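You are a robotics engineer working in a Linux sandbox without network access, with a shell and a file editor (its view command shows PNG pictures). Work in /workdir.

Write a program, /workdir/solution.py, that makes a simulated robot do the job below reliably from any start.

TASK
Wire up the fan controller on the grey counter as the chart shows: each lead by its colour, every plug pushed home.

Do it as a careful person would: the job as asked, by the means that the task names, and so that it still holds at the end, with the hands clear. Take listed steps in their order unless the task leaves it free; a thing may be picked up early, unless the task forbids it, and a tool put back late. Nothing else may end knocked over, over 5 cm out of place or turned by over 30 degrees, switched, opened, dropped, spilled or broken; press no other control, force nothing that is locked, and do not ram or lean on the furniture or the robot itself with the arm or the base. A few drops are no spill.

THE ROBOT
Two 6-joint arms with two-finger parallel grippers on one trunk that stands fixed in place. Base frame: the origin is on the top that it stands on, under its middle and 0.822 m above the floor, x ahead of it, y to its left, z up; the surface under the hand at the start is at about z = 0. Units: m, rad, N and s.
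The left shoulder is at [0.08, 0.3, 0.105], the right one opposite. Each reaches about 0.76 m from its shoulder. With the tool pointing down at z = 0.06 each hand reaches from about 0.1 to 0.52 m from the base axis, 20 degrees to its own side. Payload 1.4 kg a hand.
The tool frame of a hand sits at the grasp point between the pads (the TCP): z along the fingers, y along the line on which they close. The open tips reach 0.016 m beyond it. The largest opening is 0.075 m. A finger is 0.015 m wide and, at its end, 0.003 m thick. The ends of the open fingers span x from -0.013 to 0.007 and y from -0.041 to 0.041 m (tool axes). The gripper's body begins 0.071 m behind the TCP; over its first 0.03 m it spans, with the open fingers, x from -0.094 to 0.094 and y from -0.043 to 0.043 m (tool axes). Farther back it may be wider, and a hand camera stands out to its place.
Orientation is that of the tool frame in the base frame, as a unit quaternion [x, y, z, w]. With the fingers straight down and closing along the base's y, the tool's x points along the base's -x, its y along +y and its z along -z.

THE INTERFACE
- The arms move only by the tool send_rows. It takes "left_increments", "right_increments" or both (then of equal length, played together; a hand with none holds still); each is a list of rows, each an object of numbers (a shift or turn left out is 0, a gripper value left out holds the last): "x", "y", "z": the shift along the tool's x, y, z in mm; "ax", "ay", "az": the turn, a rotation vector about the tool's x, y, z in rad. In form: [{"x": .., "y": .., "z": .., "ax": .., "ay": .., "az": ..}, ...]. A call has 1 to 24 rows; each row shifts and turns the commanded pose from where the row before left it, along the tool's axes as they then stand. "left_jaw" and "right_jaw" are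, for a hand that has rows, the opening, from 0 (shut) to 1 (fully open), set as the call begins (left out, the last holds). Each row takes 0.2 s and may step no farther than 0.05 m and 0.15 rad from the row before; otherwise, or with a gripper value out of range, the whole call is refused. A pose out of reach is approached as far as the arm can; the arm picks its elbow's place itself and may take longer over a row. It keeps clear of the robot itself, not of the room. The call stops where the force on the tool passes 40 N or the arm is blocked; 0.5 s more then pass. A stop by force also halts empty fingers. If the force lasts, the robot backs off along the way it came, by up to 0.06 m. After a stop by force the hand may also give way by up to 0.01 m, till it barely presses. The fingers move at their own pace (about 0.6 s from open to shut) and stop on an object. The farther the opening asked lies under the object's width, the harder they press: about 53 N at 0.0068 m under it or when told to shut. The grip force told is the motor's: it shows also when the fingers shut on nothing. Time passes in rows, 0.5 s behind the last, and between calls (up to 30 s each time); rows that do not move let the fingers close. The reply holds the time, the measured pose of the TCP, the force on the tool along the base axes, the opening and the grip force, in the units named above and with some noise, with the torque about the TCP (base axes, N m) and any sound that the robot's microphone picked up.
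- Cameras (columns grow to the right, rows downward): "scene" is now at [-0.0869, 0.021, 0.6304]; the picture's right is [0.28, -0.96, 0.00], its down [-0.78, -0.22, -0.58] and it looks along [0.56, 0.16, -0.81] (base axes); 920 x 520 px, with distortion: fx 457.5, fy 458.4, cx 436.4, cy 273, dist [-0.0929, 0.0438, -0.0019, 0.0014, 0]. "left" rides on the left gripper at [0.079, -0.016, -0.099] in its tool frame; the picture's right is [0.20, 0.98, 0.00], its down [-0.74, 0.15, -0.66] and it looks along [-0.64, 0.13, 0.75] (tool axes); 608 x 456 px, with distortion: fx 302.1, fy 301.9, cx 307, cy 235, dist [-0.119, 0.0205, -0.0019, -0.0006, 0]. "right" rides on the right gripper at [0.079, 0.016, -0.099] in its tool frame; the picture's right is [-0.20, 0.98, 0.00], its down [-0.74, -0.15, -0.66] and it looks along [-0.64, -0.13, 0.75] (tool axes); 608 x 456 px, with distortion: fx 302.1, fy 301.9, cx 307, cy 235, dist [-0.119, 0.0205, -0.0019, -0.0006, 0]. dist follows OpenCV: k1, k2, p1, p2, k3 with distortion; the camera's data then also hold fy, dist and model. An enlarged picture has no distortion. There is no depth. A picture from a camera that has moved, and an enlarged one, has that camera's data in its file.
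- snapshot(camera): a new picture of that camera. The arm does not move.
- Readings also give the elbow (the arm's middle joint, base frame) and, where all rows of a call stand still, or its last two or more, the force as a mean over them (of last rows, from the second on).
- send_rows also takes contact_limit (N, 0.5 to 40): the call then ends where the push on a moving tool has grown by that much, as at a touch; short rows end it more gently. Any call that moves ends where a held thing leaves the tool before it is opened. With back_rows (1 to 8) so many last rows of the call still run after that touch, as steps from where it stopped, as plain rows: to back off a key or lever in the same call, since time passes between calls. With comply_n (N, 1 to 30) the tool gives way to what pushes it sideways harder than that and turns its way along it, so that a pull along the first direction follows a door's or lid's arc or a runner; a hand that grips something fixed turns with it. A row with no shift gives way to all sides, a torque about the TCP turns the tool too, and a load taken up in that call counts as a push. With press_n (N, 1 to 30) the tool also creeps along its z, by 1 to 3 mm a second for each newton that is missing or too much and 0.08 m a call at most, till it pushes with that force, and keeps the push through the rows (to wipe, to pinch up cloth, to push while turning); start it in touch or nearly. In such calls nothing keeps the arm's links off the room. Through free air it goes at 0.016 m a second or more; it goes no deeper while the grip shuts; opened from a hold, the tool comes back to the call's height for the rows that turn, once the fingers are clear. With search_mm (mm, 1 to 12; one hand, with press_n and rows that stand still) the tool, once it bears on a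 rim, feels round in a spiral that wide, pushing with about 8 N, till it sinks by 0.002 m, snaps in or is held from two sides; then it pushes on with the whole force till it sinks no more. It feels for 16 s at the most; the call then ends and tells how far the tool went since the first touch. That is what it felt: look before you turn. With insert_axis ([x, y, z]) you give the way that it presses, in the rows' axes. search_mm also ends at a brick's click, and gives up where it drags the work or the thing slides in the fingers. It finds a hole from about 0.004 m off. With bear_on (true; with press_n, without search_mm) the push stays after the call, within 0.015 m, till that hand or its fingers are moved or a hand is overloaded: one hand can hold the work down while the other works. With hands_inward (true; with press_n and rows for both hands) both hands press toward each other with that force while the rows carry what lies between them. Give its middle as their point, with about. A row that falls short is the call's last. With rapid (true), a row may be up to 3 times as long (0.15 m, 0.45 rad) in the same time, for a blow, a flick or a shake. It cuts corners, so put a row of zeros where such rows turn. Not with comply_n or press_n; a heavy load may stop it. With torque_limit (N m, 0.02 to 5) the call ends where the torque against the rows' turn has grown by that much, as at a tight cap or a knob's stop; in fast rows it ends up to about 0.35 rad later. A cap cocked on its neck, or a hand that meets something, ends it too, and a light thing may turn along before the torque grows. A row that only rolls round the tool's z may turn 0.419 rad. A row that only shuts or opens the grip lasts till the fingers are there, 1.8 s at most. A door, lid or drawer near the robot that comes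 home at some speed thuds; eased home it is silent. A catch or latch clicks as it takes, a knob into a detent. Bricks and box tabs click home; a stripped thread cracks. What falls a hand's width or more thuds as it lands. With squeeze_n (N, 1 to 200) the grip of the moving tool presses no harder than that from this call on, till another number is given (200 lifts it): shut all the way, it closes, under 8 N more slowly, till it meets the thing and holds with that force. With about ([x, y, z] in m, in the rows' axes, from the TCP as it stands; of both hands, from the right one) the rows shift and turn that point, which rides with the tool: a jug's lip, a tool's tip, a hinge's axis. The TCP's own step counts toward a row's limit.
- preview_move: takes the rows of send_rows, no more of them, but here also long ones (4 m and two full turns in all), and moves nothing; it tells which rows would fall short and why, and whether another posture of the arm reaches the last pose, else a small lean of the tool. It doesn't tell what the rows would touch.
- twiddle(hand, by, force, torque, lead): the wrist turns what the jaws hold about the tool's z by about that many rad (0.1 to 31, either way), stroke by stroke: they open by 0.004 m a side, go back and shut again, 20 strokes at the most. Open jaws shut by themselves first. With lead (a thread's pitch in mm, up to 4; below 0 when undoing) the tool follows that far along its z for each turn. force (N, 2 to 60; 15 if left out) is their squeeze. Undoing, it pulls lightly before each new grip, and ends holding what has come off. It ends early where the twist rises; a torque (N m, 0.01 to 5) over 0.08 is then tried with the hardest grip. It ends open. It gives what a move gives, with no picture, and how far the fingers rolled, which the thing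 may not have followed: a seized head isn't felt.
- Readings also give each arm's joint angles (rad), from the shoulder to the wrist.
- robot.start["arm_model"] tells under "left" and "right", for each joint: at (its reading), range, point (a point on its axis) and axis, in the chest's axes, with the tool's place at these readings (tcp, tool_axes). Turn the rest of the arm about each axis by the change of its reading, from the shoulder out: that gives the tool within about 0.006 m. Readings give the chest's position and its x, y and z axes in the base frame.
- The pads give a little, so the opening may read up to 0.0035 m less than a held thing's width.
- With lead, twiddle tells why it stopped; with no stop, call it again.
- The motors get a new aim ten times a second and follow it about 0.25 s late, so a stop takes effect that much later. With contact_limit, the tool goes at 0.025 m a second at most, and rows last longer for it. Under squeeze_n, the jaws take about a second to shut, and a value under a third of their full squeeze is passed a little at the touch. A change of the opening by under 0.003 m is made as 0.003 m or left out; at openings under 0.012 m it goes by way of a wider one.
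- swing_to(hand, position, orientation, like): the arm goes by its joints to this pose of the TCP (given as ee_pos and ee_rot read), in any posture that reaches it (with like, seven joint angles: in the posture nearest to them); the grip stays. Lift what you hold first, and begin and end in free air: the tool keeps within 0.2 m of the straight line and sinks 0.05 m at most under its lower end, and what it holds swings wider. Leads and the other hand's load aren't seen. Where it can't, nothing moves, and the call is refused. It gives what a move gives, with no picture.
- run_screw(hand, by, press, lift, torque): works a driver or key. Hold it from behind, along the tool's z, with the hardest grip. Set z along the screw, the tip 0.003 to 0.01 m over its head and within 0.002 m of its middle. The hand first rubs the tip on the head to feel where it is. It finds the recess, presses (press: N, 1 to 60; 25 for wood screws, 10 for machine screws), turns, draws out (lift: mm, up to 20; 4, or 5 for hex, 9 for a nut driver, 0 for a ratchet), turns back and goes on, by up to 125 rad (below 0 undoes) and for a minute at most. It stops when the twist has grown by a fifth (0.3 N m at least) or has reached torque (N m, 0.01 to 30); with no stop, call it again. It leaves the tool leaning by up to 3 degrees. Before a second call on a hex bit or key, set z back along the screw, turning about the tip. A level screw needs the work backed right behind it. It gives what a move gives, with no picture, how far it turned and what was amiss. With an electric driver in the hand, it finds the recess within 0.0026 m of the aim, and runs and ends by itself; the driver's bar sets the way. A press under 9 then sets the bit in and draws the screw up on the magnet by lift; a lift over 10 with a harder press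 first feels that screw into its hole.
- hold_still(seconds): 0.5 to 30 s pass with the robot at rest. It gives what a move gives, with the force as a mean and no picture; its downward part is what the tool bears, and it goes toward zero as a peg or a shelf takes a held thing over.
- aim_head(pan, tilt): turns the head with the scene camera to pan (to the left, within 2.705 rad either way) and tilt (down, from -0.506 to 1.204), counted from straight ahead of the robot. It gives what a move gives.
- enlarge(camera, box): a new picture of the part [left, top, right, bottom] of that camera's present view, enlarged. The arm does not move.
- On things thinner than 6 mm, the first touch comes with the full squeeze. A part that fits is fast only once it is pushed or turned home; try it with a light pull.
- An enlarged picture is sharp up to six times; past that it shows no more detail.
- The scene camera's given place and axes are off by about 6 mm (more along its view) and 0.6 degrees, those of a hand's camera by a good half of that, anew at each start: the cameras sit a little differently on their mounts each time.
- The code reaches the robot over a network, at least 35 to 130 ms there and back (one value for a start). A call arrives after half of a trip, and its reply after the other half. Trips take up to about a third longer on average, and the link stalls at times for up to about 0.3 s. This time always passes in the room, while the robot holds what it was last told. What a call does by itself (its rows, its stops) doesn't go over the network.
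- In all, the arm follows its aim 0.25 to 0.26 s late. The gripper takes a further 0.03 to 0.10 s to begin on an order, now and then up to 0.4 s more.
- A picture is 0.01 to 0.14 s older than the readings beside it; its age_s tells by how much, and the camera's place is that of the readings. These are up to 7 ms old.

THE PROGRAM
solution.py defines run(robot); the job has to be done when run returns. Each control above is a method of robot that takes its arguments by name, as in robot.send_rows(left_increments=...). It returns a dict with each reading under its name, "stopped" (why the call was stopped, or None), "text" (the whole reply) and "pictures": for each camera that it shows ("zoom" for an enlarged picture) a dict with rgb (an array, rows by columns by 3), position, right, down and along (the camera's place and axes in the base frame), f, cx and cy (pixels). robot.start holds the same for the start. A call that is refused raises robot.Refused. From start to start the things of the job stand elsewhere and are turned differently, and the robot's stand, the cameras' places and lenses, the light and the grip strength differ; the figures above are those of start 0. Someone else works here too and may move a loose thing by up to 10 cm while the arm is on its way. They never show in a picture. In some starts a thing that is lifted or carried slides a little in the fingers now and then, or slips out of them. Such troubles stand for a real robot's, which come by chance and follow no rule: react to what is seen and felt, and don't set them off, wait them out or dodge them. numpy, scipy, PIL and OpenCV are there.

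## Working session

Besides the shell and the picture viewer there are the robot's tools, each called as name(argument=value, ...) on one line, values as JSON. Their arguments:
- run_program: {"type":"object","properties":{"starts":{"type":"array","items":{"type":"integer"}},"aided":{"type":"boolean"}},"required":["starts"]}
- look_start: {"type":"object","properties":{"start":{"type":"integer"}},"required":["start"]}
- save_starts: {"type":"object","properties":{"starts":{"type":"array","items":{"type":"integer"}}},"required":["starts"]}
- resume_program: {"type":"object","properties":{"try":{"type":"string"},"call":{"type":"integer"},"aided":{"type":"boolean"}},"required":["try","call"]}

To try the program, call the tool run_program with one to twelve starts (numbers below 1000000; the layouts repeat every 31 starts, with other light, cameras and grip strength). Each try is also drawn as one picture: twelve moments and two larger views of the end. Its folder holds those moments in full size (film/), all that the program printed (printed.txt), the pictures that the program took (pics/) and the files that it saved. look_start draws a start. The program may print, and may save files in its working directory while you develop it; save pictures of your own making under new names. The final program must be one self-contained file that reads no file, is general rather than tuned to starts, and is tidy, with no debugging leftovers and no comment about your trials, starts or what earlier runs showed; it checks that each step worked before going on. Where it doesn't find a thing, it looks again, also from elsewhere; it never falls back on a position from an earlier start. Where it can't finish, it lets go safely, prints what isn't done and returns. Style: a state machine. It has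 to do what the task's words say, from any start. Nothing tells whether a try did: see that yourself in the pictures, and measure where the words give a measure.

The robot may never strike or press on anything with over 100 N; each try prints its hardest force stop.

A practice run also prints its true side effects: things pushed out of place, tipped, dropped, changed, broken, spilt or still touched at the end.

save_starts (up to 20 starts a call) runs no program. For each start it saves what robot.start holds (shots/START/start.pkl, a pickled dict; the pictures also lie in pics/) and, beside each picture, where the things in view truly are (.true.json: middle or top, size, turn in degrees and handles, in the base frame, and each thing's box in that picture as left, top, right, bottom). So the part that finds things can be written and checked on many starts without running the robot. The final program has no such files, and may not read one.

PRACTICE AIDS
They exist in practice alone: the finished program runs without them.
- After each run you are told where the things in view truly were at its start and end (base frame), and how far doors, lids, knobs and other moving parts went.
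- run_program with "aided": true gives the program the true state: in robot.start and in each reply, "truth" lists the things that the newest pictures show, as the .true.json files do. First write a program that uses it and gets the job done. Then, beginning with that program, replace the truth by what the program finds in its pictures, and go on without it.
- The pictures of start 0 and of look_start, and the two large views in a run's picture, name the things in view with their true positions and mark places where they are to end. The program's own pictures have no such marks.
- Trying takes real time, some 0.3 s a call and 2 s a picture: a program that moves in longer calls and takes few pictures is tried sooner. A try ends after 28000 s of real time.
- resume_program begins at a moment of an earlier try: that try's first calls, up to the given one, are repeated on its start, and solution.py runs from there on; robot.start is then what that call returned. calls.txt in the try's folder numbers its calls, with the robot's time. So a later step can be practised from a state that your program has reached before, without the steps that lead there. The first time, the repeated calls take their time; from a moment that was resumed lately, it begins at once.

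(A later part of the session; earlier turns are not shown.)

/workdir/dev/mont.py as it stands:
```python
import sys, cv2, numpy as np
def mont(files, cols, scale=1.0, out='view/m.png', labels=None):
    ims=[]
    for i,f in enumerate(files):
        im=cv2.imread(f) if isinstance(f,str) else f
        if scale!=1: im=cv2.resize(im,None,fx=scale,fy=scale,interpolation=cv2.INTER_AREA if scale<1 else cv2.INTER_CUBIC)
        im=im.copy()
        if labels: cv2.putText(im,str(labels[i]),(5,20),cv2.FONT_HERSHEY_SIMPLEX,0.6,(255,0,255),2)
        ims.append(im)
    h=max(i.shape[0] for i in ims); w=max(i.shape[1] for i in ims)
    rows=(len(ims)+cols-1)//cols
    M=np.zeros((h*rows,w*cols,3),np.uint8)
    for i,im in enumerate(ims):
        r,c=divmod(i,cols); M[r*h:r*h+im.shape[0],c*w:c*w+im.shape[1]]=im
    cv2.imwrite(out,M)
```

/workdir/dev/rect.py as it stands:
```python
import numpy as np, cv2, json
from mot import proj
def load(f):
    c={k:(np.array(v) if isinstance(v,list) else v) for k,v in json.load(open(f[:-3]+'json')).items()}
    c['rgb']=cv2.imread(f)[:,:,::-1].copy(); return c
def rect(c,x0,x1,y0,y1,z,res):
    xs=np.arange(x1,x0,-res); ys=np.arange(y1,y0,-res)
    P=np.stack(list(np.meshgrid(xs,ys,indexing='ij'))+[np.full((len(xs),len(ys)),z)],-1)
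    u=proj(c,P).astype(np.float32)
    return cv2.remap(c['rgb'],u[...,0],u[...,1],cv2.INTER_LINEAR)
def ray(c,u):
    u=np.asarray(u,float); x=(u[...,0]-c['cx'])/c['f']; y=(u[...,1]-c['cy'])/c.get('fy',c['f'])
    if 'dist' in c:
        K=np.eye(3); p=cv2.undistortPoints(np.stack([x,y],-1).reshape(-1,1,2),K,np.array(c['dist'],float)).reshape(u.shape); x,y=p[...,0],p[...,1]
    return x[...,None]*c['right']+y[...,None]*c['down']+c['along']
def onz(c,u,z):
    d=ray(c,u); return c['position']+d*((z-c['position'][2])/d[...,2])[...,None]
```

```bash
cd /workdir && cat dev/parts/50_job.py; cat dev/dbg.py; cat solution.py
```

```text
# --------------------------------------------------------------------------- the job

class Held:
    """A plug in the fingers (tool frame)."""

    def __init__(self, colour, pose, score):
        self.pose, self.score, self.reach, self.angle = pose, score, pose[0], pose[3]
        (self.front,), (self.axis,) = held_pose(pose[None])
        self.tip = self.front + PIN_LENGTH[colour] * self.axis

    @property
    def lean(self):
        """How far from upright it is to meet its socket: one that lies across the fingers is stood up there."""
        if self.angle < UPRIGHT_ENOUGH:
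            return 0.0
        return self.angle - np.clip(self.angle - UPRIGHT_ENOUGH, INSERT_TILT, STEEPEST_TILT)


@dataclass
class Plan:
    """How a plug is to be taken, and where to lay it down if it cannot go straight to its socket."""
    cost: float
    plug: Plug
    hand: str
    tilt: float
    flipped: bool = False
    rest: Plug = None


class Job:
    """The state machine: each state is a method that returns the next one."""

    def __init__(self, robot):
        self.robot = robot
        self.arms = {hand: Arm(robot, hand) for hand in SIDE}
        self.counter = Counter(robot)
        self.attempts = dict.fromkeys(SOCKETS, 0)
        self.colour = self.socket = self.other_end = None
        self.plan = self.arm = self.held = self.ring = self.up = None
        self.approaches = 0

    def run(self):
        state = self.prepare
        while state:
            try:
                state = state()
            except (Setback, self.robot.Refused) as trouble:
                print(f"{self.colour} lead, {self.socket}: {trouble}")
                state = self.recover

    # ---- moving about

    def travel(self, *poses, opening=None):
        arm = self.arm
        goals = [inverse(arm.hand, *pose) for pose in poses]
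        if goals[-1] is None:
            raise Setback("the place is out of reach")
        if arm.parked:
            arm.swing(raised(goals[-1], 0.6))
            postures = [arm.posture, goals[-1]]
        else:
            postures = self.counter.route(arm.hand, [arm.posture] + [goal for goal in goals if goal is not None],
                                          PICK_OPENING)
        if not arm.follow(postures, opening=opening):
            raise Setback("the arm was stopped on its way")

    def park(self, arm):
        if not arm.parked:
            arm.swing(raised(arm.joints, 0.5))
            arm.swing(PARK)
            arm.parked = True

    # ---- planning

    def can_take(self, hand, plug, tilt, flipped=False):
        place, axes = plug.grasp(tilt, flipped)
        return (inverse(hand, place, axes, 0.08) is not None and inverse(hand, place + 0.05 * UP, axes, 0.05) is not None
                and self.counter.clearance(place, axes) > (0.002 if plug.centre[2] > TOP else 0.004))

    def insertion(self, hand):
        """Cost and heading of the best way for this arm to work at the present socket; None if there is none."""
        socket, options = self.counter.socket(self.socket), []
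        for turn in np.linspace(-0.8, 0.8, 9):
            heading = bearing(shoulder(hand) - socket) + turn
            axes = tool_axes(heading, -INSERT_TILT)
            place = socket + REACH * UP - axes @ PINCH
            if all(inverse(hand, place + rise * UP, axes, 0.1) is not None for rise in (0, 0.04)):
                room = min(self.counter.clearance(place + 0.01 * UP, axes), 0.02)
                options.append((0.01 * abs(turn) - room - min(self.counter.arch_distance(place, axes), 0.03), heading))
        return min(options, default=None)

    def spots(self):
        """Places on the open counter that the present lead can reach, and a measure of the clutter there."""
        counter = self.counter
        grid = lattice(np.arange(0.10, 0.50, 0.025), np.arange(-0.35, 0.58, 0.025), [0.006])
        blocks = np.vstack([CASES, TABS, BACKDROP])
        free = (block_distance(counter.to_panel(grid), blocks) > 0.035) & (block_distance(grid, ROBOT_FEET) > 0.04)
        if self.other_end in counter.seated:
            free &= norm(grid - counter.socket(self.other_end), axis=1) < TETHER - 0.04
        return grid[free], counter.clutter([colour for colour in PIN_LENGTH if colour != self.colour])

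    def resting_poses(self, plug):
        """Places and directions for a plug to be laid down in, the cheapest first."""
        spots, clutter = self.spots()
        options = []
        for heading in np.radians(np.arange(0, 360, 15)):
            axis = direction(heading)
            crowding = np.max([ramp(clutter(spots + along * axis), 0.02, 0.008)
                               for along in (0.02, 0, -0.02, -0.04)], axis=0)
            costs = norm(spots - plug.centre, axis=1) + 0.06 * abs(wrap(heading - plug.heading)) + 0.15 * crowding
            options += [(cost, Plug(spot, axis)) for cost, spot in zip(costs, spots)]
        return sorted(options, key=lambda option: option[0])

    def plans(self, plug):
        """Ways to get this plug into a hand that can seat it."""
        def ready(option):
            return any(all(self.can_take(hand, Plug(option.centre, direction(option.heading + turn)), PICK_TILTS[1])
                           for turn in (0, 0.3, -0.3)) for hand in hands)

        def best_tilt(hand, tilts, flipped):
            return next((tilt for tilt in tilts if self.can_take(hand, plug, tilt, flipped)), None)

        costs = {hand: way[0] for hand in SIDE if (way := self.insertion(hand))}
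        hands = [hand for hand in costs if costs[hand] < min(costs.values()) + 0.02]
        found = [Plan(5 * (costs[hand] - min(costs.values())) + 0.3 * (PICK_TILTS[0] - tilt), plug, hand, tilt)
                 for hand in hands if (tilt := best_tilt(hand, PICK_TILTS, False)) is not None]
        if found:
            return found
        poses = self.resting_poses(plug)
        for hand, flipped in product(SIDE, (False, True)):
            tilt = best_tilt(hand, np.radians([0, 15, -15, 30, -30]), flipped)
            if tilt is not None:
                found += islice((Plan(0.5 + cost, plug, hand, tilt, flipped, option) for cost, option in poses
                                 if self.can_take(hand, option, tilt, flipped) and ready(option)), 1)
        return found

    # ---- looking with the hand camera

    def sight_plug(self, expected, width, tolerance, depth_doubt):
        """The loose plug near the expected one."""
        view = self.arm.look_at(expected.centre, width)
        found = find_plugs(view, view.colour_map(self.colour, self.arm.grey),
                           lambda pixel: view.at_height(pixel, expected.centre[2]), depth_doubt)
        near = [Plug(centre, direction(bearing(axis)), score) for score, centre, axis in found
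                if score > 0.65 and norm(centre - expected.centre) < tolerance]
        return min(near, default=None, key=lambda plug: norm(plug.centre - expected.centre) - 0.1 * plug.score)

    def sight_held(self, angle, width=170):
        """Fits the plug in the fingers in a close picture, which it returns."""
        arm, last = self.arm, self.held
        view = arm.look(PINCH + (last.reach + 0.003 if last else 0.018) * np.array([np.sin(angle), 0, np.cos(angle)]), width)
        self.held = Held(self.colour, *fit_held_plug(view, view.colour_map(self.colour, arm.grey), self.colour, angle,
                                                     last and last.pose))
        if not arm.holds_plug() or self.held.score < 0.55:
            raise Setback("the plug is not properly in the fingers")
        return view

    def sight_socket(self, reach=0.005, width=170, turned=0.0):
        """Fits the held plug and the socket's ring in one picture."""
        view = self.sight_held(self.held.angle - turned, width)
        hidden = np.zeros(view.rgb.shape[:2], np.uint8)
        corners = [ends[0] for line in held_lines(view, self.held.pose[None], self.colour)[:4] for ends in line]
        cv2.fillConvexPoly(hidden, cv2.convexHull(np.vstack(corners).astype(np.int32)), 1)
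        self.ring, self.up, score = fit_ring(self.arm.in_base(view), self.ring, self.up, reach,
                                             cv2.dilate(hidden, np.ones((7, 7))) > 0)
        if score < 0.4:
            raise Setback("the socket is not seen under the plug")

    @property
    def tip(self):
        return self.arm.place + self.arm.axes @ self.held.tip

    @property
    def depth(self):
        """How far the pin's tip is below the socket's face."""
        return (self.ring - self.tip) @ self.up

    @property
    def miss(self):
        """How far the pin's tip is beside the hole."""
        return norm(np.cross(self.ring - self.tip, self.up))

    @property
    def lean(self):
        """How far the pin points toward the camera's side, from straight into the socket."""
        return np.arcsin(np.cross(-self.up, self.arm.axes @ self.held.axis) @ self.arm.axes[:, 1])

    # ---- states

    def prepare(self):
        for arm in self.arms.values():
            arm.calibrate()
            self.park(arm)
        for pan, tilt in ((0.28, 0.98), (0.2, 0.9), (0.36, 1.04)):
            self.counter.aim(pan, tilt)
            if self.counter.find_devices():
                return self.survey
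        print("Not done: the controller and its devices were not found.")
        return None

    def survey(self):
        """Chooses the next empty socket, finds a plug for it and decides how to take it."""
        empty = [(colour, socket, other) for colour, *ends in WIRING for socket, other in (ends, ends[::-1])
                 if socket not in self.counter.seated and self.attempts[socket] < 4]
        if not empty:
            return self.finish
        self.colour, self.socket, self.other_end = empty[0]
        self.attempts[self.socket] += 1
        for arm in self.arms.values():
            self.park(arm)
        self.counter.photograph()
        plugs = self.counter.loose_plugs(self.colour)[:1 if self.other_end in self.counter.seated else 2]
        plans = [plan for plug in plugs if plug.score > 0.65 for plan in self.plans(plug)]
        if not plans:
            raise Setback("no plug lies where a hand can take it")
        self.plan = min(plans, key=lambda plan: plan.cost - min(plan.plug.score, 0.9))
        self.arm, self.held = self.arms[self.plan.hand], None
        return self.pick

    def pick(self):
        """Comes down over the plug in steps, looking each time, and takes it near its rear end."""
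        arm, plan = self.arm, self.plan
        plug = Plug(arm.own_place(plan.plug.centre), direction(plan.plug.heading))
        place, axes = plug.grasp(plan.tilt, plan.flipped)
        self.travel((place + 0.05 * UP, axes), opening=PICK_OPENING)
        for height, width, tolerance in ((0.022, 380, 0.05), (0.012, 220, 0.025)):
            plug = self.sight_plug(plug, width, tolerance, 0.004)
            if plug is None:
                raise Setback("the plug is not where it was")
            place, axes = plug.grasp(plan.tilt, plan.flipped)
            arm.shift((place - arm.place) * [1, 1, 0], axes @ arm.axes.T)
            arm.go(place + height * UP, axes, step=0.01)
        for _ in range(3):
            arm.touch(0.03)
            ground = min(centre[2] - radius for centre, radius in zip(*hand_balls(arm.place, arm.axes, PICK_OPENING)))
            plug = self.sight_plug(Plug(np.array([*plug.centre[:2], ground + RADIUS]), plug.axis), 200, 0.02, 0.001) or plug
            place, axes = plug.grasp(plan.tilt, plan.flipped)
            error = (place - arm.place) * [1, 1, 0]
            if abs(error @ plug.axis) < 0.003 and norm(error) < 0.005 and abs(axes[:, 1] @ arm.axes[:, 0]) < 0.2:
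                break
            arm.shift(0.012 * UP)
            arm.shift((place - arm.place) * [1, 1, 0], about(2, wrap(bearing(axes[:, 1]) - bearing(arm.axes[:, 1]))))
        arm.grip(0, squeeze_n=FIRM_GRIP)
        if not arm.holds_plug():
            raise Setback("the fingers missed the plug")
        offset = plug.centre - plan.plug.centre
        if norm(offset) < 0.03:
            arm.offsets.append((plan.plug.centre, offset))
        arm.shift(0.04 * UP, step=0.01)
        if plan.rest:
            return self.lay_down
        self.sight_held(np.pi / 2 - plan.tilt)
        return self.carry

    def lay_down(self):
        """Puts the plug where a hand can take it for seating."""
        arm, plan = self.arm, self.plan
        place, axes = plan.rest.grasp(plan.tilt, plan.flipped)
        self.travel((place + 0.04 * UP, axes))
        arm.shift(-0.018 * UP)
        arm.touch(0.04)
        arm.grip(PICK_OPENING)
        arm.shift(0.05 * UP, step=0.01)
        return self.survey

    def carry(self):
        """Brings the plug over its socket; a second plug goes by way of the first, clear of the other leads."""
        arm = self.arm
        self.ring, self.up, self.approaches = arm.own_place(self.counter.socket(self.socket)), UP, 0
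        axes = tool_axes(self.insertion(arm.hand)[1], self.held.lean - self.held.angle)
        stops = [self.counter.socket(self.other_end) + 0.1 * UP] if self.other_end in self.counter.seated else []
        self.travel(*[(point - axes @ self.held.tip, axes) for point in stops + [self.ring + 0.035 * UP]])
        arm.shift(-0.015 * UP, rest=2)
        self.sight_socket(0.022, 300)
        arm.offsets.append((self.counter.socket(self.socket), self.ring - self.counter.socket(self.socket)))
        return self.aim

    def aim(self):
        """Brings the pin's tip just over the hole."""
        arm = self.arm
        self.approaches += 1
        if self.approaches > 8:
            raise Setback("the plug does not go in")
        lean = self.held.lean
        for _ in range(6):
            ahead = unit(np.cross(arm.axes[:, 1], -self.up))
            turn = turn_between(arm.axes @ self.held.axis, ahead * np.sin(lean) - self.up * np.cos(lean))
            straight = np.trace(turn) > 1 + 2 * np.cos(0.04)
            if straight and self.miss < 0.001 and -0.006 < self.depth:
                break
            height = 0.0035 if straight and self.miss < 0.005 else 0.007
            arm.shift(self.ring + height * self.up - arm.place - turn @ (self.tip - arm.place), turn, step=0.002, rest=2)
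            self.sight_socket()
        arm.shift(self.ring - 0.002 * self.up - self.tip, step=0.001, rest=1)
        return self.stand if lean else self.push

    def back_off(self):
        arm = self.arm
        arm.press([(arm.place + (self.depth + 0.005) * self.up, arm.axes)], self.held.tip, np.zeros(3))
        self.sight_socket()
        return self.aim

    def stand(self):
        """With the pin's tip caught in the hole, leads the hand round it in a light grip till the plug is upright."""
        arm, effort = self.arm, 1.4
        arm.press([(arm.place, arm.axes)], self.held.tip, 2.5 * arm.axes @ self.held.axis)
        self.sight_socket()
        if self.miss > 0.002:
            return self.back_off
        arm.grip(0, squeeze_n=LIGHT_GRIP)
        for _ in range(8):
            lean, tip, axis = self.lean, self.tip, arm.axes @ self.held.axis
            step, length = min(lean + 0.03, 0.25), (self.held.tip - PINCH) @ self.held.axis
            turns = [Rotation.from_rotvec(-arm.axes[:, 1] * step * part) for part in (0, 1 / 3, 2 / 3, 1)]
            poses = [(arm.place + length * (axis - turn.apply(axis) * (1 - 0.1 * turn.magnitude())), arm.axes)
                     for turn in turns]
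            axis = turns[2].apply(axis)
            arm.press(poses, self.held.tip, 1.5 * axis + effort * np.cross(arm.axes[:, 1], axis))
            self.sight_socket(turned=step / 2)
            if self.lean < 0.05 or self.miss > 0.003 or self.held.reach < 0.013:
                break
            effort += 0.5 * (lean - self.lean < 0.6 * step)
        arm.press([(arm.place, arm.axes)], self.held.tip, -1.5 * self.up)
        arm.grip(0, squeeze_n=FIRM_GRIP)
        return self.push

    def push(self):
        """Pushes the plug home, once its pin is seen to stand in the hole."""
        arm = self.arm
        arm.heard = ""
        arm.press([(arm.place - 0.001 * self.up, arm.axes)], self.held.tip, -3 * self.up)
        self.sight_socket()
        if self.held.lean or abs(self.lean) > 0.09 or self.miss > 0.0015 or self.depth < 0.001:
            return self.back_off
        for force in range(6, 31, 3):
            arm.press([(arm.place - 0.001 * self.up, arm.axes)], self.held.tip, -force * self.up)
            if arm.stopped or "snap" in arm.heard and arm.force @ self.up > 14:
                break
        self.sight_socket()
        if self.depth < PIN_LENGTH[self.colour] - 0.002:
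            return self.back_off
        self.counter.seated[self.socket] = self.colour
        return self.release

    def release(self):
        arm = self.arm
        arm.press([(arm.place, arm.axes)], self.held.tip, -1.0 * self.up)
        arm.grip(PICK_OPENING)
        arm.shift(-0.08 * arm.axes[:, 2], step=0.01, contact_limit=5)
        return self.survey

    def recover(self):
        arm = self.arm
        if arm and not arm.parked:
            arm.grip(PICK_OPENING, squeeze_n=FIRM_GRIP)
            arm.shift(0.04 * UP, step=0.01)
        return self.survey

    def finish(self):
        for arm in self.arms.values():
            self.park(arm)
        missing = [socket for socket in SOCKETS if socket not in self.counter.seated]
        print("Not done: no plug is home in " + ", ".join(missing) if missing else "All twelve plugs are home.")
        return None


def run(robot):
    Job(robot).run()
"""dev-only tracing: wraps sol's functions, writes log.txt and overlay jpgs into the run folder."""
import time; T0=time.time()
import sys,os,pickle,functools,traceback; sys.path.insert(0,'/workdir/dev')
import numpy as np, cv2, sol
from sol import *
np.set_printoptions(precision=1,suppress=True,linewidth=200)
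class G: n=0; calls=0; t=0; job=None; log=None; truth=None; state=''; shots=True; stop=None
def L(*a): print('%4d %4.0f %4.0f'%(G.calls,G.t,time.time()-T0),*a,file=G.log,flush=True)
def mm(v): return np.round(np.asarray(v)*1000,1)
def bgr(V): return np.ascontiguousarray(np.clip(V.rgb,0,255)[:,:,::-1].astype(np.uint8))
def save(im,tag):
    G.n+=1; os.makedirs('dbg',exist_ok=True); cv2.imwrite('dbg/%04d_%s.jpg'%(G.calls,tag),im,[1,88])
def ln(im,a,b,c=(255,0,255)): cv2.line(im,tuple((a*16).astype(int)),tuple((b*16).astype(int)),c,1,cv2.LINE_AA,4)
class Proxy:
    def __init__(s,r): s._r=r; s.start=r.start; s.Refused=r.Refused
    def __getattr__(s,k):
        f=getattr(s._r,k)
        def g(**a):
            rep=f(**a); G.calls+=1; G.t=rep.get('time',G.t)
            if 'truth' in rep: G.truth=rep['truth']
            if k in('send_rows','swing_to'):
                h=a.get('hand') or ('left' if 'left_increments' in a else 'right')
                ex=[l[:110] for l in rep['text'].split('\n') if not l.startswith(('left_','right_','chest','head pan','time','left joints','right joints'))]
                o={x:(round(v,3) if isinstance(v,float) else v) for x,v in a.items() if not x.endswith('ments') and x not in('hand','position','orientation','like')}
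                L('     .',k[:5],h[0],len(a.get(h+'_increments',[])),o or '','p',mm(rep[h+'_ee_pos']),'F',np.array(rep[h+'_wrist_force']),'w',mm(rep[h+'_gripper_width']),ex or '')
            return rep
        return g
def hook(obj,name,after):
    f=getattr(obj,name)
    @functools.wraps(f)
    def g(*a,**k):
        r=f(*a,**k); after(r,*a,**k); return r
    setattr(obj,name,g)
def a_find(r,view,mask,*a,**k):
    im=bgr(view)
    for sc,p,ax in r[:6]:
        u=view.project([p,p+ax*0.03]).astype(int); cv2.arrowedLine(im,tuple(u[0]),tuple(u[1]),(255,0,255),1,tipLength=0.2); cv2.putText(im,'%.2f'%sc,tuple(u[1]),0,0.6,(255,0,255),2)
    L('  plugs',G.job.colour,[(round(float(sc),2),mm(p).round().tolist(),int(np.degrees(bearing(ax))),int(np.degrees(np.arcsin(ax[2])))) for sc,p,ax in r[:3]])
    save(im,'scene' if im.shape[1]>1000 else 'find')
def a_held(r,view,mask,colour,angle,*a,**k):
    p,s=r[:2]; im=bgr(view); fr,ax=held_pose(p[None])
    for A,B in held_lines(view,p[None],colour):
        for a,b in zip(A[0],B[0]): ln(im,a,b)
    cv2.circle(im,tuple(view.project(fr[0]+ax[0]*PIN_LENGTH[colour]).astype(int)),2,(0,255,0),-1)
    L('  held %.2f'%s,mm(p[:3]),np.degrees(p[3:])); G.im=im; G.imcall=G.calls; save(im,'held')
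def a_ring(r,view,guess,*a,**k):
    c,n,s=r[:3]; im=G.im if G.imcall==G.calls else bgr(view); j=G.job
    for u in view.project(ring_points(c[None],n[None,:2]/n[2],RING_RADIUS))[0]: cv2.circle(im,tuple((u*16).astype(int)),14,(0,0,255),-1,cv2.LINE_AA,4)
    L('  ring %.2f'%s,'at',mm(c),'-guess',mm(c-guess),'-tip',mm(c-j.tip),'n',np.degrees(n[:2]),'plug',np.degrees(-(j.arm.axes@j.held.axis)[:2])); save(im,'held')
def a_cal(r,views): L('  camera',mm(r[0]),round(r[1],2))
def a_panel(r,view): L('  panel',mm(r[0]),np.degrees(r[1]).round(1),round(r[2],2))
hook(sol,'find_plugs',a_find); hook(sol,'fit_held_plug',a_held); hook(sol,'fit_ring',a_ring); hook(sol,'fit_hand_camera',a_cal); hook(sol,'fit_panel',a_panel)
class Stop(Exception): pass
def state(name):
    f=getattr(Job,name)
    @functools.wraps(f)
    def g(s):
        G.job=s; G.state=name
        if name=='survey' and s.counter.origin is not None:
            os.makedirs('st',exist_ok=True); c=s.counter
            pickle.dump(dict(calls=G.calls,arms={h:{k:v for k,v in vars(a).items() if k!='robot'} for h,a in s.arms.items()},counter={k:v for k,v in vars(c).items() if k not in('robot','view','maps','fixed_colours')},
                 fixed={k:(np.packbits(v),v.shape) for k,v in c.fixed_colours.items()},job={k:v for k,v in vars(s).items() if isinstance(v,(dict,list,int,float,str,set)) and k!='arms'}),open('st/%d.pkl'%G.calls,'wb'))
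            if G.stop and G.stop(s): raise Stop()
        L('==',name,s.colour,s.socket,s.arm.hand if s.arm else '',*(['tilt %d flip %d'%(np.degrees(s.plan.tilt),s.plan.flipped),(mm(s.plan.rest.centre),int(np.degrees(s.plan.rest.heading))) if s.plan.rest else ''] if name=='pick' else []))
        try: r=f(s)
        except Exception as e:
            L('!!',type(e).__name__,e); raise
        finally:
            if G.shots and name in G.shots: save(bgr(View.of(s.robot.snapshot(camera='scene')['pictures']['scene'])),'after_'+name)
        return r
    setattr(Job,name,g)
for n in 'prepare survey pick lay_down carry back_off stand aim push release recover finish inspect nudge reseat search'.split():
    if hasattr(Job,n): state(n)
def main(robot,shots=(),stop=None,resume=None):
    G.log=open('log.txt','w'); G.shots=shots; G.stop=stop; job=Job.__new__(Job); robot=Proxy(robot)
    if resume:
        d=pickle.load(open(resume,'rb')); G.calls=d['calls']; robot.start=dict(robot.start); robot.start['pictures']=pickle.load(open('/workdir/shots/0/start.pkl','rb'))['pictures']
    job.__init__(robot); G.job=job
    if resume:
        for h,a in job.arms.items(): vars(a).update(d['arms'][h])
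        vars(job.counter).update(d['counter']); vars(job).update(d['job']); job.counter.fixed_colours={k:np.unpackbits(v)[:s[0]*s[1]].reshape(s)>0 for k,(v,s) in d['fixed'].items()}
        job.prepare=job.survey
    try: job.run()
    except Stop: print('dev stop')
    except Exception: print(traceback.format_exc()[-1200:])
    print('calls',G.calls,'time',G.t)
def load_job(robot,resume):
    G.log=open('log.txt','w'); G.shots=(); job=Job.__new__(Job); robot=Proxy(robot); d=pickle.load(open(resume,'rb'))
    robot.start=dict(robot.start); robot.start['pictures']=pickle.load(open('/workdir/shots/0/start.pkl','rb'))['pictures']
    job.__init__(robot); G.job=job
    for h,a in job.arms.items(): vars(a).update({k:d['arms'][h][k] for k in('lens','grey')})
    vars(job.counter).update(d['counter']); vars(job).update(d['job']); job.counter.fixed_colours={k:np.unpackbits(v)[:s[0]*s[1]].reshape(s)>0 for k,(v,s) in d['fixed'].items()}
    return job
import sys; sys.path.insert(0,'/workdir/dev')
import dbg
def run(robot): dbg.main(robot,shots=('carry','release'),stop=lambda j:len(j.counter.seated)>=4 or sum(j.attempts.values())>=7)
```

```bash
cd /workdir && grep -v "^.\{15\}     \." runs/027_start0/log.txt | cut -c1-190; ls runs/027_start0 runs/027_start0/st; ls runs; cat dev/w.py; cat dev/data.py
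```

```text
   0    0    0 == prepare None None 
   4    4    2   camera [  86.8  -17.3 -102.3] 0.76
  10   11    5   camera [ 75.3  13.3 -97.2] 0.75
  18   15    9   panel [340.5 140. ] 0.4 0.8
  18   15    9 == survey None None 
  22   15   12   plugs blue [(0.94, [230.0, 345.0, 6.0], -87, -4), (0.94, [186.0, 344.0, 6.0], -88, -1), (0.62, [188.0, 552.0, 4.0], 78, -7)]
  22   15   12 == pick blue controller FAN left tilt 33 flip 0 
  25   20   14   plugs blue [(0.99, [234.0, 337.0, 9.0], -86, 0), (0.97, [192.0, 334.0, 6.0], -85, 2)]
  28   22   15   plugs blue [(1.0, [234.0, 337.0, 12.0], -86, 0), (1.0, [190.0, 335.0, 9.0], -86, 0)]
  32   26   16   plugs blue [(1.0, [234.0, 338.0, 14.0], -87, 0), (1.0, [192.0, 336.0, 14.0], -85, 3), (0.66, [231.0, 358.0, 14.0], 102, 0)]
  35   29   18   held 1.09 [18.2 -3.   0.1] [ 56.1   0.3 -11.2]
  35   29   18 == carry blue controller FAN left
  39   37   26   held 0.98 [18.1 -1.4 -0.2] [ 55.    0.3 -18.6]
  39   37   26   ring 0.92 at [333.3  74.9  43.4] -guess [-10.2 -10.3  -2. ] -tip [ -5.7 -11.6 -22. ] n [1.1 3.8] plug [ 24.2 -17.8]
  40   37   27 == aim blue controller FAN left
  42   40   31   held 1.03 [18.2 -2.5 -0. ] [ 57.   -0.2 -18.3]
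  42   40   31   ring 0.92 at [332.5  73.7  42.6] -guess [-0.7 -1.2 -0.8] -tip [-3.5 -5.  -7.5] n [1.3 4. ] plug [ 26.3 -16.3]
  44   42   33   held 1.02 [18.2 -2.5 -0.1] [ 57.4  -0.2 -18.5]
  44   42   33   ring 0.86 at [332.4  73.6  43.5] -guess [-0.2 -0.1  0.9] -tip [-0.2 -1.1 -5.3] n [1.5 3.9] plug [ 26.4 -14.6]
  45   44   35 == stand blue controller FAN left
  47   46   37   held 1.03 [18.2 -2.6  0. ] [ 58.1   0.1 -19.5]
  47   46   37   ring 0.82 at [332.4  74.7  42.6] -guess [ 0.   1.1 -0.9] -tip [ 0.7 -0.5  0.3] n [1.4 3.7] plug [ 26.4 -15.2]
  50   50   40   held 1.04 [18.  -2.3 -0.2] [ 46.8  -0.3 -28.6]
  50   50   40   ring 0.83 at [332.3  74.8  42.9] -guess [-0.   0.1  0.3] -tip [ 0.9 -0.7 -0. ] n [1.4 3.6] plug [18.2 -9. ]
  52   52   42   held 1.04 [17.5 -2.1 -0.4] [ 37.7   0.3 -28.7]
  52   52   42   ring 0.82 at [331.5  74.6  42.8] -guess [-0.8 -0.2 -0.1] -tip [ 0.9 -0.8 -0.1] n [1.4 3.6] plug [10.2 -4.2]
  54   53   44   held 0.98 [18.1 -5.5 -0.1] [ 30.4   0.1 -28.2]
  54   53   45   ring 0.83 at [331.7  74.8  42.7] -guess [ 0.2  0.2 -0.1] -tip [-0.8  0.4  1.3] n [1.3 3.7] plug [4.1 0.3]
  56   55   47   held 0.93 [17.4 -4.7 -0.4] [ 25.8   0.4 -28.4]
  56   55   47   ring 0.80 at [331.9  74.8  42.4] -guess [ 0.2 -0.1 -0.2] -tip [ 0.  -0.1  0.9] n [1.2 3.7] plug [0.  2.7]
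  58   59   50 == push blue controller FAN left
  60   60   52   held 0.85 [16.3 -3.4 -0.2] [ 25.7  -0.8 -29.6]
  60   60   52   ring 0.80 at [332.3  74.9  42.4] -guess [ 0.5  0.1 -0.1] -tip [ 1.2 -0.4  0.4] n [1.4 3.8] plug [0.2 3.9]
  60   60   52 == back_off blue controller FAN left
  62   62   55   held 0.89 [17.1 -4.4 -0.5] [ 25.7   0.8 -29. ]
  62   62   55   ring 0.82 at [332.8  74.4  43.5] -guess [ 0.4 -0.5  1.2] -tip [ 0.7 -0.8 -0.9] n [1.2 3.8] plug [-0.9  2.6]
  62   62   55 == aim blue controller FAN left
  64   64   58   held 0.93 [17.5 -5.4 -0.3] [ 26.7   0.6 -28.9]
  64   64   58   ring 0.93 at [333.4  75.2  43.4] -guess [ 0.6  0.8 -0.1] -tip [-1.5 -0.9 -8.8] n [1.5 3.7] plug [1.7 3.1]
  66   66   60   held 0.91 [16.3 -4.9 -0.5] [ 32.    0.3 -28.8]
  66   66   60   ring 0.81 at [333.8  75.   43.3] -guess [ 0.4 -0.3 -0.1] -tip [ 5.4 -3.6 -3.2] n [1.1 3.9] plug [6.8 0.4]
  68   67   63   held 0.87 [16.4 -3.5 -0.2] [ 26.1  -0.6 -31.2]
  68   67   63   ring 0.89 at [332.8  74.3  43.9] -guess [-1.  -0.6  0.7] -tip [-0.4  0.8 -5.7] n [1.1 3.6] plug [-2.5  8.3]
  70   69   65   held 0.92 [17.6 -5.5 -0.3] [ 26.7   0.6 -29.2]
  70   69   65   ring 0.92 at [332.6  74.1  42.9] -guess [-0.2 -0.2 -1. ] -tip [-4.9  2.9 -9. ] n [1.1 3.6] plug [-0.2  3.5]
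  72   71   67   held 0.90 [17.4 -5.1 -0.4] [ 26.2   0.6 -29. ]
  72   71   67   ring 0.86 at [332.8  75.3  43.4] -guess [0.2 1.2 0.5] -tip [-0.9 -0.6 -6.5] n [1.6 3.7] plug [0.4 3.2]
  74   72   70   held 0.89 [17.1 -4.6 -0.5] [ 26.3   1.  -28.9]
  74   72   70   ring 0.84 at [333.2  75.6  43.4] -guess [ 0.4  0.3 -0. ] -tip [ 0.5 -1.1 -3.6] n [1.5 3.9] plug [1.4 3.1]
  75   74   72 == push blue controller FAN left
  77   76   74   held 0.87 [16.7 -4.9 -0.5] [ 27.5   0.6 -28.9]
  77   76   74   ring 0.76 at [332.5  75.   42.5] -guess [-0.8 -0.6 -0.8] -tip [ 1.  -0.6  1.1] n [1.5 3.6] plug [2.8 2.7]
  84   84   85   held 0.83 [17.3 -5.3 -0.5] [ 25.5   0.9 -28.1]
  84   84   85   ring 0.71 at [328.1  77.8  38.1] -guess [-4.4  2.8 -4.4] -tip [0.4 0.1 8.7] n [2.4 2.9] plug [0.3 3. ]
  84   84   85 == release blue controller FAN left
  88   93   91 == survey blue controller FAN left
  94   96   95   plugs blue [(0.95, [349.0, 91.0, 46.0], -174, 0), (0.78, [245.0, 316.0, 7.0], 159, 1), (0.61, [470.0, 253.0, 6.0], 94, 1)]
  94   96   95 == pick blue blower FAN left tilt 4 flip 0 
  97  100   97   plugs blue [(1.0, [214.0, 309.0, 12.0], 164, -11)]
 100  102   98   plugs blue [(0.98, [213.0, 311.0, 10.0], 165, 5)]
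 104  106  100   plugs blue [(0.94, [214.0, 312.0, 6.0], 164, 3)]
 107  110  103   held 1.02 [18.1 -1.8  0.1] [89.4 -0.5 27.8]
 107  110  103 == carry blue blower FAN left
 111  119  113   held 0.84 [18.8 -1.   0. ] [90.  -0.5 29. ]
 111  119  113   ring 0.92 at [518.7  67.4  42.8] -guess [ 0.1 -2.4 -0.8] -tip [  2.6  -4.8 -22.8] n [0.3 3.5] plug [ 39.  -17.6]
 112  119  114 == aim blue blower FAN left
 114  122  117   held 0.79 [18.6 -1.2  0. ] [90.  -0.4 28.3]
 114  122  117   ring 0.92 at [519.4  68.   42.6] -guess [ 0.6  0.5 -0.2] -tip [ 0.3 -0.8 -7. ] n [0.3 3.7] plug [ 38.7 -16.1]
 116  124  118   held 0.75 [17.5 -1.1  0.1] [85.3 -0.1 28.1]
 116  124  118   ring 0.90 at [519.1  68.7  42.6] -guess [-0.2  0.7  0. ] -tip [-2.4  0.9 -2.5] n [0.4 3.7] plug [ 35.8 -13.7]
 118  126  120   held 0.74 [17.3  0.5 -0.2] [80.4  0.6 28.1]
 118  126  120   ring 0.92 at [519.5  68.1  42.6] -guess [ 0.4 -0.6  0.1] -tip [-3.6  1.3 -7.5] n [0.1 3.7] plug [ 35.3 -13.1]
 120  127  122   held 0.78 [17.9 -0.3 -0.1] [85.1  0.1 28.2]
 120  127  122   ring 0.92 at [519.1  68.5  42.7] -guess [-0.4  0.4  0.1] -tip [ 0.2 -0.8 -7.5] n [0.3 3.8] plug [ 42.5 -14.4]
 122  129  124   held 0.72 [18.3 -1.5  0.1] [89.5 -0.6 28.2]
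 122  129  124   ring 0.81 at [519.3  68.4  43.9] -guess [ 0.2 -0.1  1.2] -tip [ 6.  -2.7 -1.4] n [0.2 3.6] plug [ 43.7 -13.9]
 124  131  126   held 0.68 [18.1  0.7 -0.2] [84.   0.1 28.5]
 124  131  126   ring 0.93 at [518.9  66.7  44.4] -guess [-0.4 -1.6  0.5] -tip [-0.7  0.7 -5.7] n [0.1 3.5] plug [ 36.5 -11.1]
 125  134  127 == stand blue blower FAN left
 127  135  129   held 0.70 [17.4  0.6 -0.2] [81.2  0.8 28.2]
 127  135  129   ring 0.79 at [517.9  66.7  43.3] -guess [-1.  -0.  -1.1] -tip [-1.3  0.3  1. ] n [0.5 3.5] plug [ 34.3 -10.9]
 130  139  131   held 0.65 [19.  -1.7  0.2] [ 97.   -2.2 -29. ]
 130  139  131   ring 0.81 at [518.1  67.6  43.8] -guess [0.2 0.9 0.5] -tip [11.1 -4.1 -2.2] n [0.2 3.6] plug [ 45.6 -13. ]
 132  142  133 == push blue blower FAN left
 134  144  134   held 0.69 [18.6 -1.4  0.2] [ 96.8  -1.9 -28.9]
 134  144  134   ring 0.82 at [518.4  68.1  42.4] -guess [ 0.3  0.5 -1.4] -tip [11.1 -4.3 -2.2] n [0.4 3.5] plug [ 45.4 -13.3]
 134  144  134 == back_off blue blower FAN left
 136  145  135   held 0.65 [19.2 -2.   0.1] [99.8 -2.  29.3]
 136  145  135   ring 0.82 at [519.5  68.8  43.7] -guess [1.  0.8 1.3] -tip [12.8 -4.9 -3.4] n [0.2 3.5] plug [ 46.9 -13.9]
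 136  145  135 == aim blue blower FAN left
 138  148  137   held 0.64 [17.3 -2.8 -0.2] [115.5  -1.9  25.8]
 138  148  137   ring 0.92 at [519.1  67.6  43.2] -guess [-0.4 -1.3 -0.5] -tip [  2.9  -3.  -16. ] n [0.3 3.6] plug [ 51.5 -18.7]
 140  150  139   held 0.94 [15.1 -0.5  0. ] [89.3  0.5 27.9]
 140  150  139   ring 0.72 at [515.1  67.9  44. ] -guess [-4.   0.3  0.9] -tip [-11.4   1.8   0.3] n [0.3 3.2] plug [ 27.4 -10.9]
 142  152  142   held 0.76 [15.8 -0.5 -0. ] [92.   0.  27.9]
 142  152  142   ring 0.93 at [519.2  67.9  42.3] -guess [ 4.1  0.  -1.7] -tip [  0.5   0.1 -12.8] n [0.3 3.6] plug [ 44.9 -18.8]
 144  155  143   held 0.85 [16.8  0.  -0. ] [94.  -0.6 28.4]
 144  155  143   ring 0.76 at [519.3  68.8  42.9] -guess [0.1 0.9 0.6] -tip [ 5.2 -1.2 -0.2] n [0.4 3.6] plug [ 46.3 -17.9]
 146  157  145   held 0.66 [15.3 -1.1  0.1] [91.6 -0.1 28. ]
 146  157  145   ring 0.85 at [519.   68.8  44. ] -guess [-0.3 -0.   1.1] -tip [-1.8  0.9 -2.9] n [0.4 3.7] plug [ 43.5 -16.8]
 148  158  147   held 0.82 [15.7 -0.7  0. ] [92.   0.  27.8]
 148  158  147   ring 0.93 at [519.1  68.6  42.6] -guess [ 0.1 -0.2 -1.4] -tip [ -3.    0.6 -13.3] n [0.4 3.6] plug [ 44.  -16.9]
 149  163  149 == stand blue blower FAN left
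 151  164  150   held 0.83 [15.9 -0.3 -0. ] [92.2 -0.1 28. ]
 151  164  150   ring 0.77 at [518.3  68.9  42.1] -guess [-0.8  0.3 -0.5] -tip [ 3.1 -1.8  1.1] n [0.5 3.6] plug [ 44.8 -17.2]
 151  164  150 == back_off blue blower FAN left
 153  166  152   held 0.48 [13.   1.8  0.3] [114.7  -2.3  11.2]
 153  166  152 !! Setback the plug is not properly in the fingers
 153  166  152 == recover blue blower FAN left
 155  170  153 == survey blue blower FAN left
 156  171  154 !! Refused it found no way there; nothing moved
 156  171  154 == recover blue blower FAN left
 158  174  155 == survey blue blower FAN left
 159  175  155 !! Refused it found no way there; nothing moved
 159  175  155 == recover blue blower FAN left
 161  178  156 == survey blue blower FAN left
 161  178  156 !! Refused it found no way there; nothing moved
 161  178  156 == recover blue blower FAN left
 163  180  156 == survey blue blower FAN left
 163  180  156 !! Refused it found no way there; nothing moved
 163  180  156 == recover white controller ALARM left
 165  183  157 == survey white controller ALARM left
 165  183  157 !! Refused it found no way there; nothing moved
 165  183  157 == recover white controller ALARM left
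runs/027_start0:
calls.txt
dbg
film
film.png
log.txt
pics
printed.txt
solution.py
st

runs/027_start0/st:
155.pkl
158.pkl
161.pkl
163.pkl
165.pkl
167.pkl
18.pkl
88.pkl
002_start1
004_start0
005_start0
006_start0
007_start0
008_start0
009_start0
010_start0
011_start0
012_start0
013_start0
014_start0
015_start0
016_start10
016_start17
016_start23
016_start26
016_start30
016_start5
017_start0
018_start0
019_start0
020_start0
021_start0
022_start0
022_start5
023_start5
024_start0
025_start0
026_start0
027_start0
import sys,glob,os; sys.path.insert(0,'/workdir/dev')
from mont import *
# usage: w.py run cols width [pattern|a-b ...]   (dbg pictures)
run=sys.argv[1]; run=sorted(glob.glob('/workdir/runs/*' if run=='-' else '/workdir/runs/'+run+'*'))[-1]
fs=sorted(glob.glob(run+'/dbg/*.jpg')); pats=[s for s in sys.argv[4:] if not s[0].isdigit()]; rng=[[int(x) for x in (s+'-'+s).split('-')[:2]] for s in sys.argv[4:] if s[0].isdigit()]
fs=[f for f in fs if (not pats or any(p in os.path.basename(f) for p in pats)) and (not rng or any(a<=int(os.path.basename(f)[:4])<=b for a,b in rng))]
W=int(sys.argv[3]); ims=[cv2.imread(f) for f in fs]; ims=[cv2.resize(i,(W,int(W*i.shape[0]/i.shape[1])),interpolation=cv2.INTER_AREA) for i in ims]
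mont(ims,int(sys.argv[2]),1,os.environ.get('O','/workdir/view/m0.png'),[os.path.basename(f)[:-4] for f in fs]); print(run,len(fs))
import sys,glob,pickle,time; sys.path.insert(0,'/workdir/dev')
from sol import *
from rect import load
from mont import mont
def mosaic(vs):
    f=vs[0].focal
    lo=np.min([-v.centre/v.focal for v in vs],0); hi=np.max([(np.array(v.rgb.shape[1::-1])-v.centre)/v.focal for v in vs],0)
    size=((hi-lo)*f).astype(int); M=np.zeros((size[1],size[0],3),np.float32)
    for v in vs:
        s=f/v.focal; A=np.array([[s,0,-lo[0]*f-s*v.centre[0]],[0,s,-lo[1]*f-s*v.centre[1]]])
        cv2.warpAffine(v.rgb,A,tuple(size),M,borderMode=cv2.BORDER_TRANSPARENT)
    return View(M,vs[0].origin,vs[0].axes,f,-lo*f)
def scenes():
    for d in sorted(glob.glob('/workdir/runs/016_*')):
        T=pickle.load(open(d+'/truth.pkl','rb'))
        V=mosaic([View.of(load(d+'/pics/%03d_zoom.png'%i)) for i in (7,8,9,10)])
        g=np.stack(np.meshgrid(np.linspace(0.1,0.45,40),np.linspace(-0.2,0.2,40),[0]),-1).reshape(-1,1,3)
        yield d,T,V,np.median(sample(V.rgb,V.project(g))[:,0],0)
def bgr(V): return np.ascontiguousarray(np.clip(V.rgb,0,255)[:,:,::-1].astype(np.uint8))
```

View /workdir/start0/pics/000_scene.png

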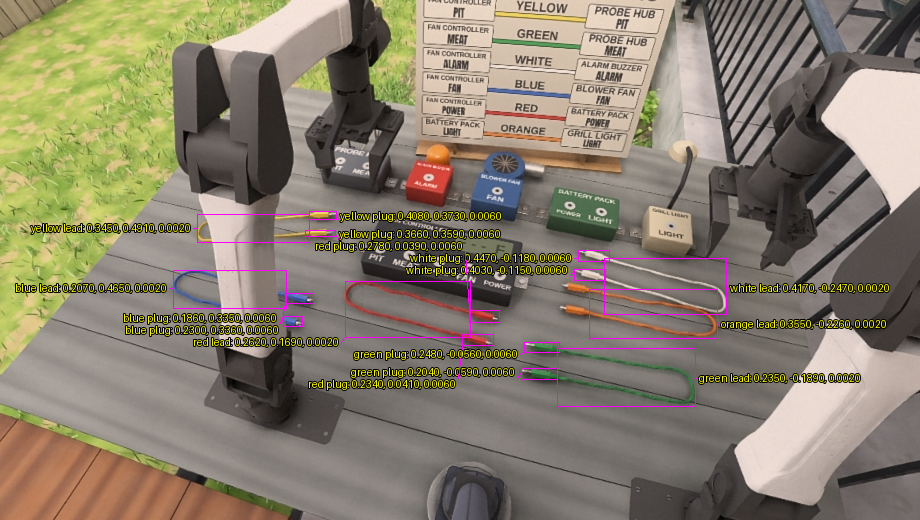

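```bash
cd /workdir && python dev/w.py 027 4 480 held 35-84 && O=view/m1.png python dev/w.py 027 4 480 held 107-140 && O=view/m2.png python dev/w.py 027 2 900 after
```

```text
/workdir/runs/027_start0 19
/workdir/runs/027_start0 14
/workdir/runs/027_start0 3
```

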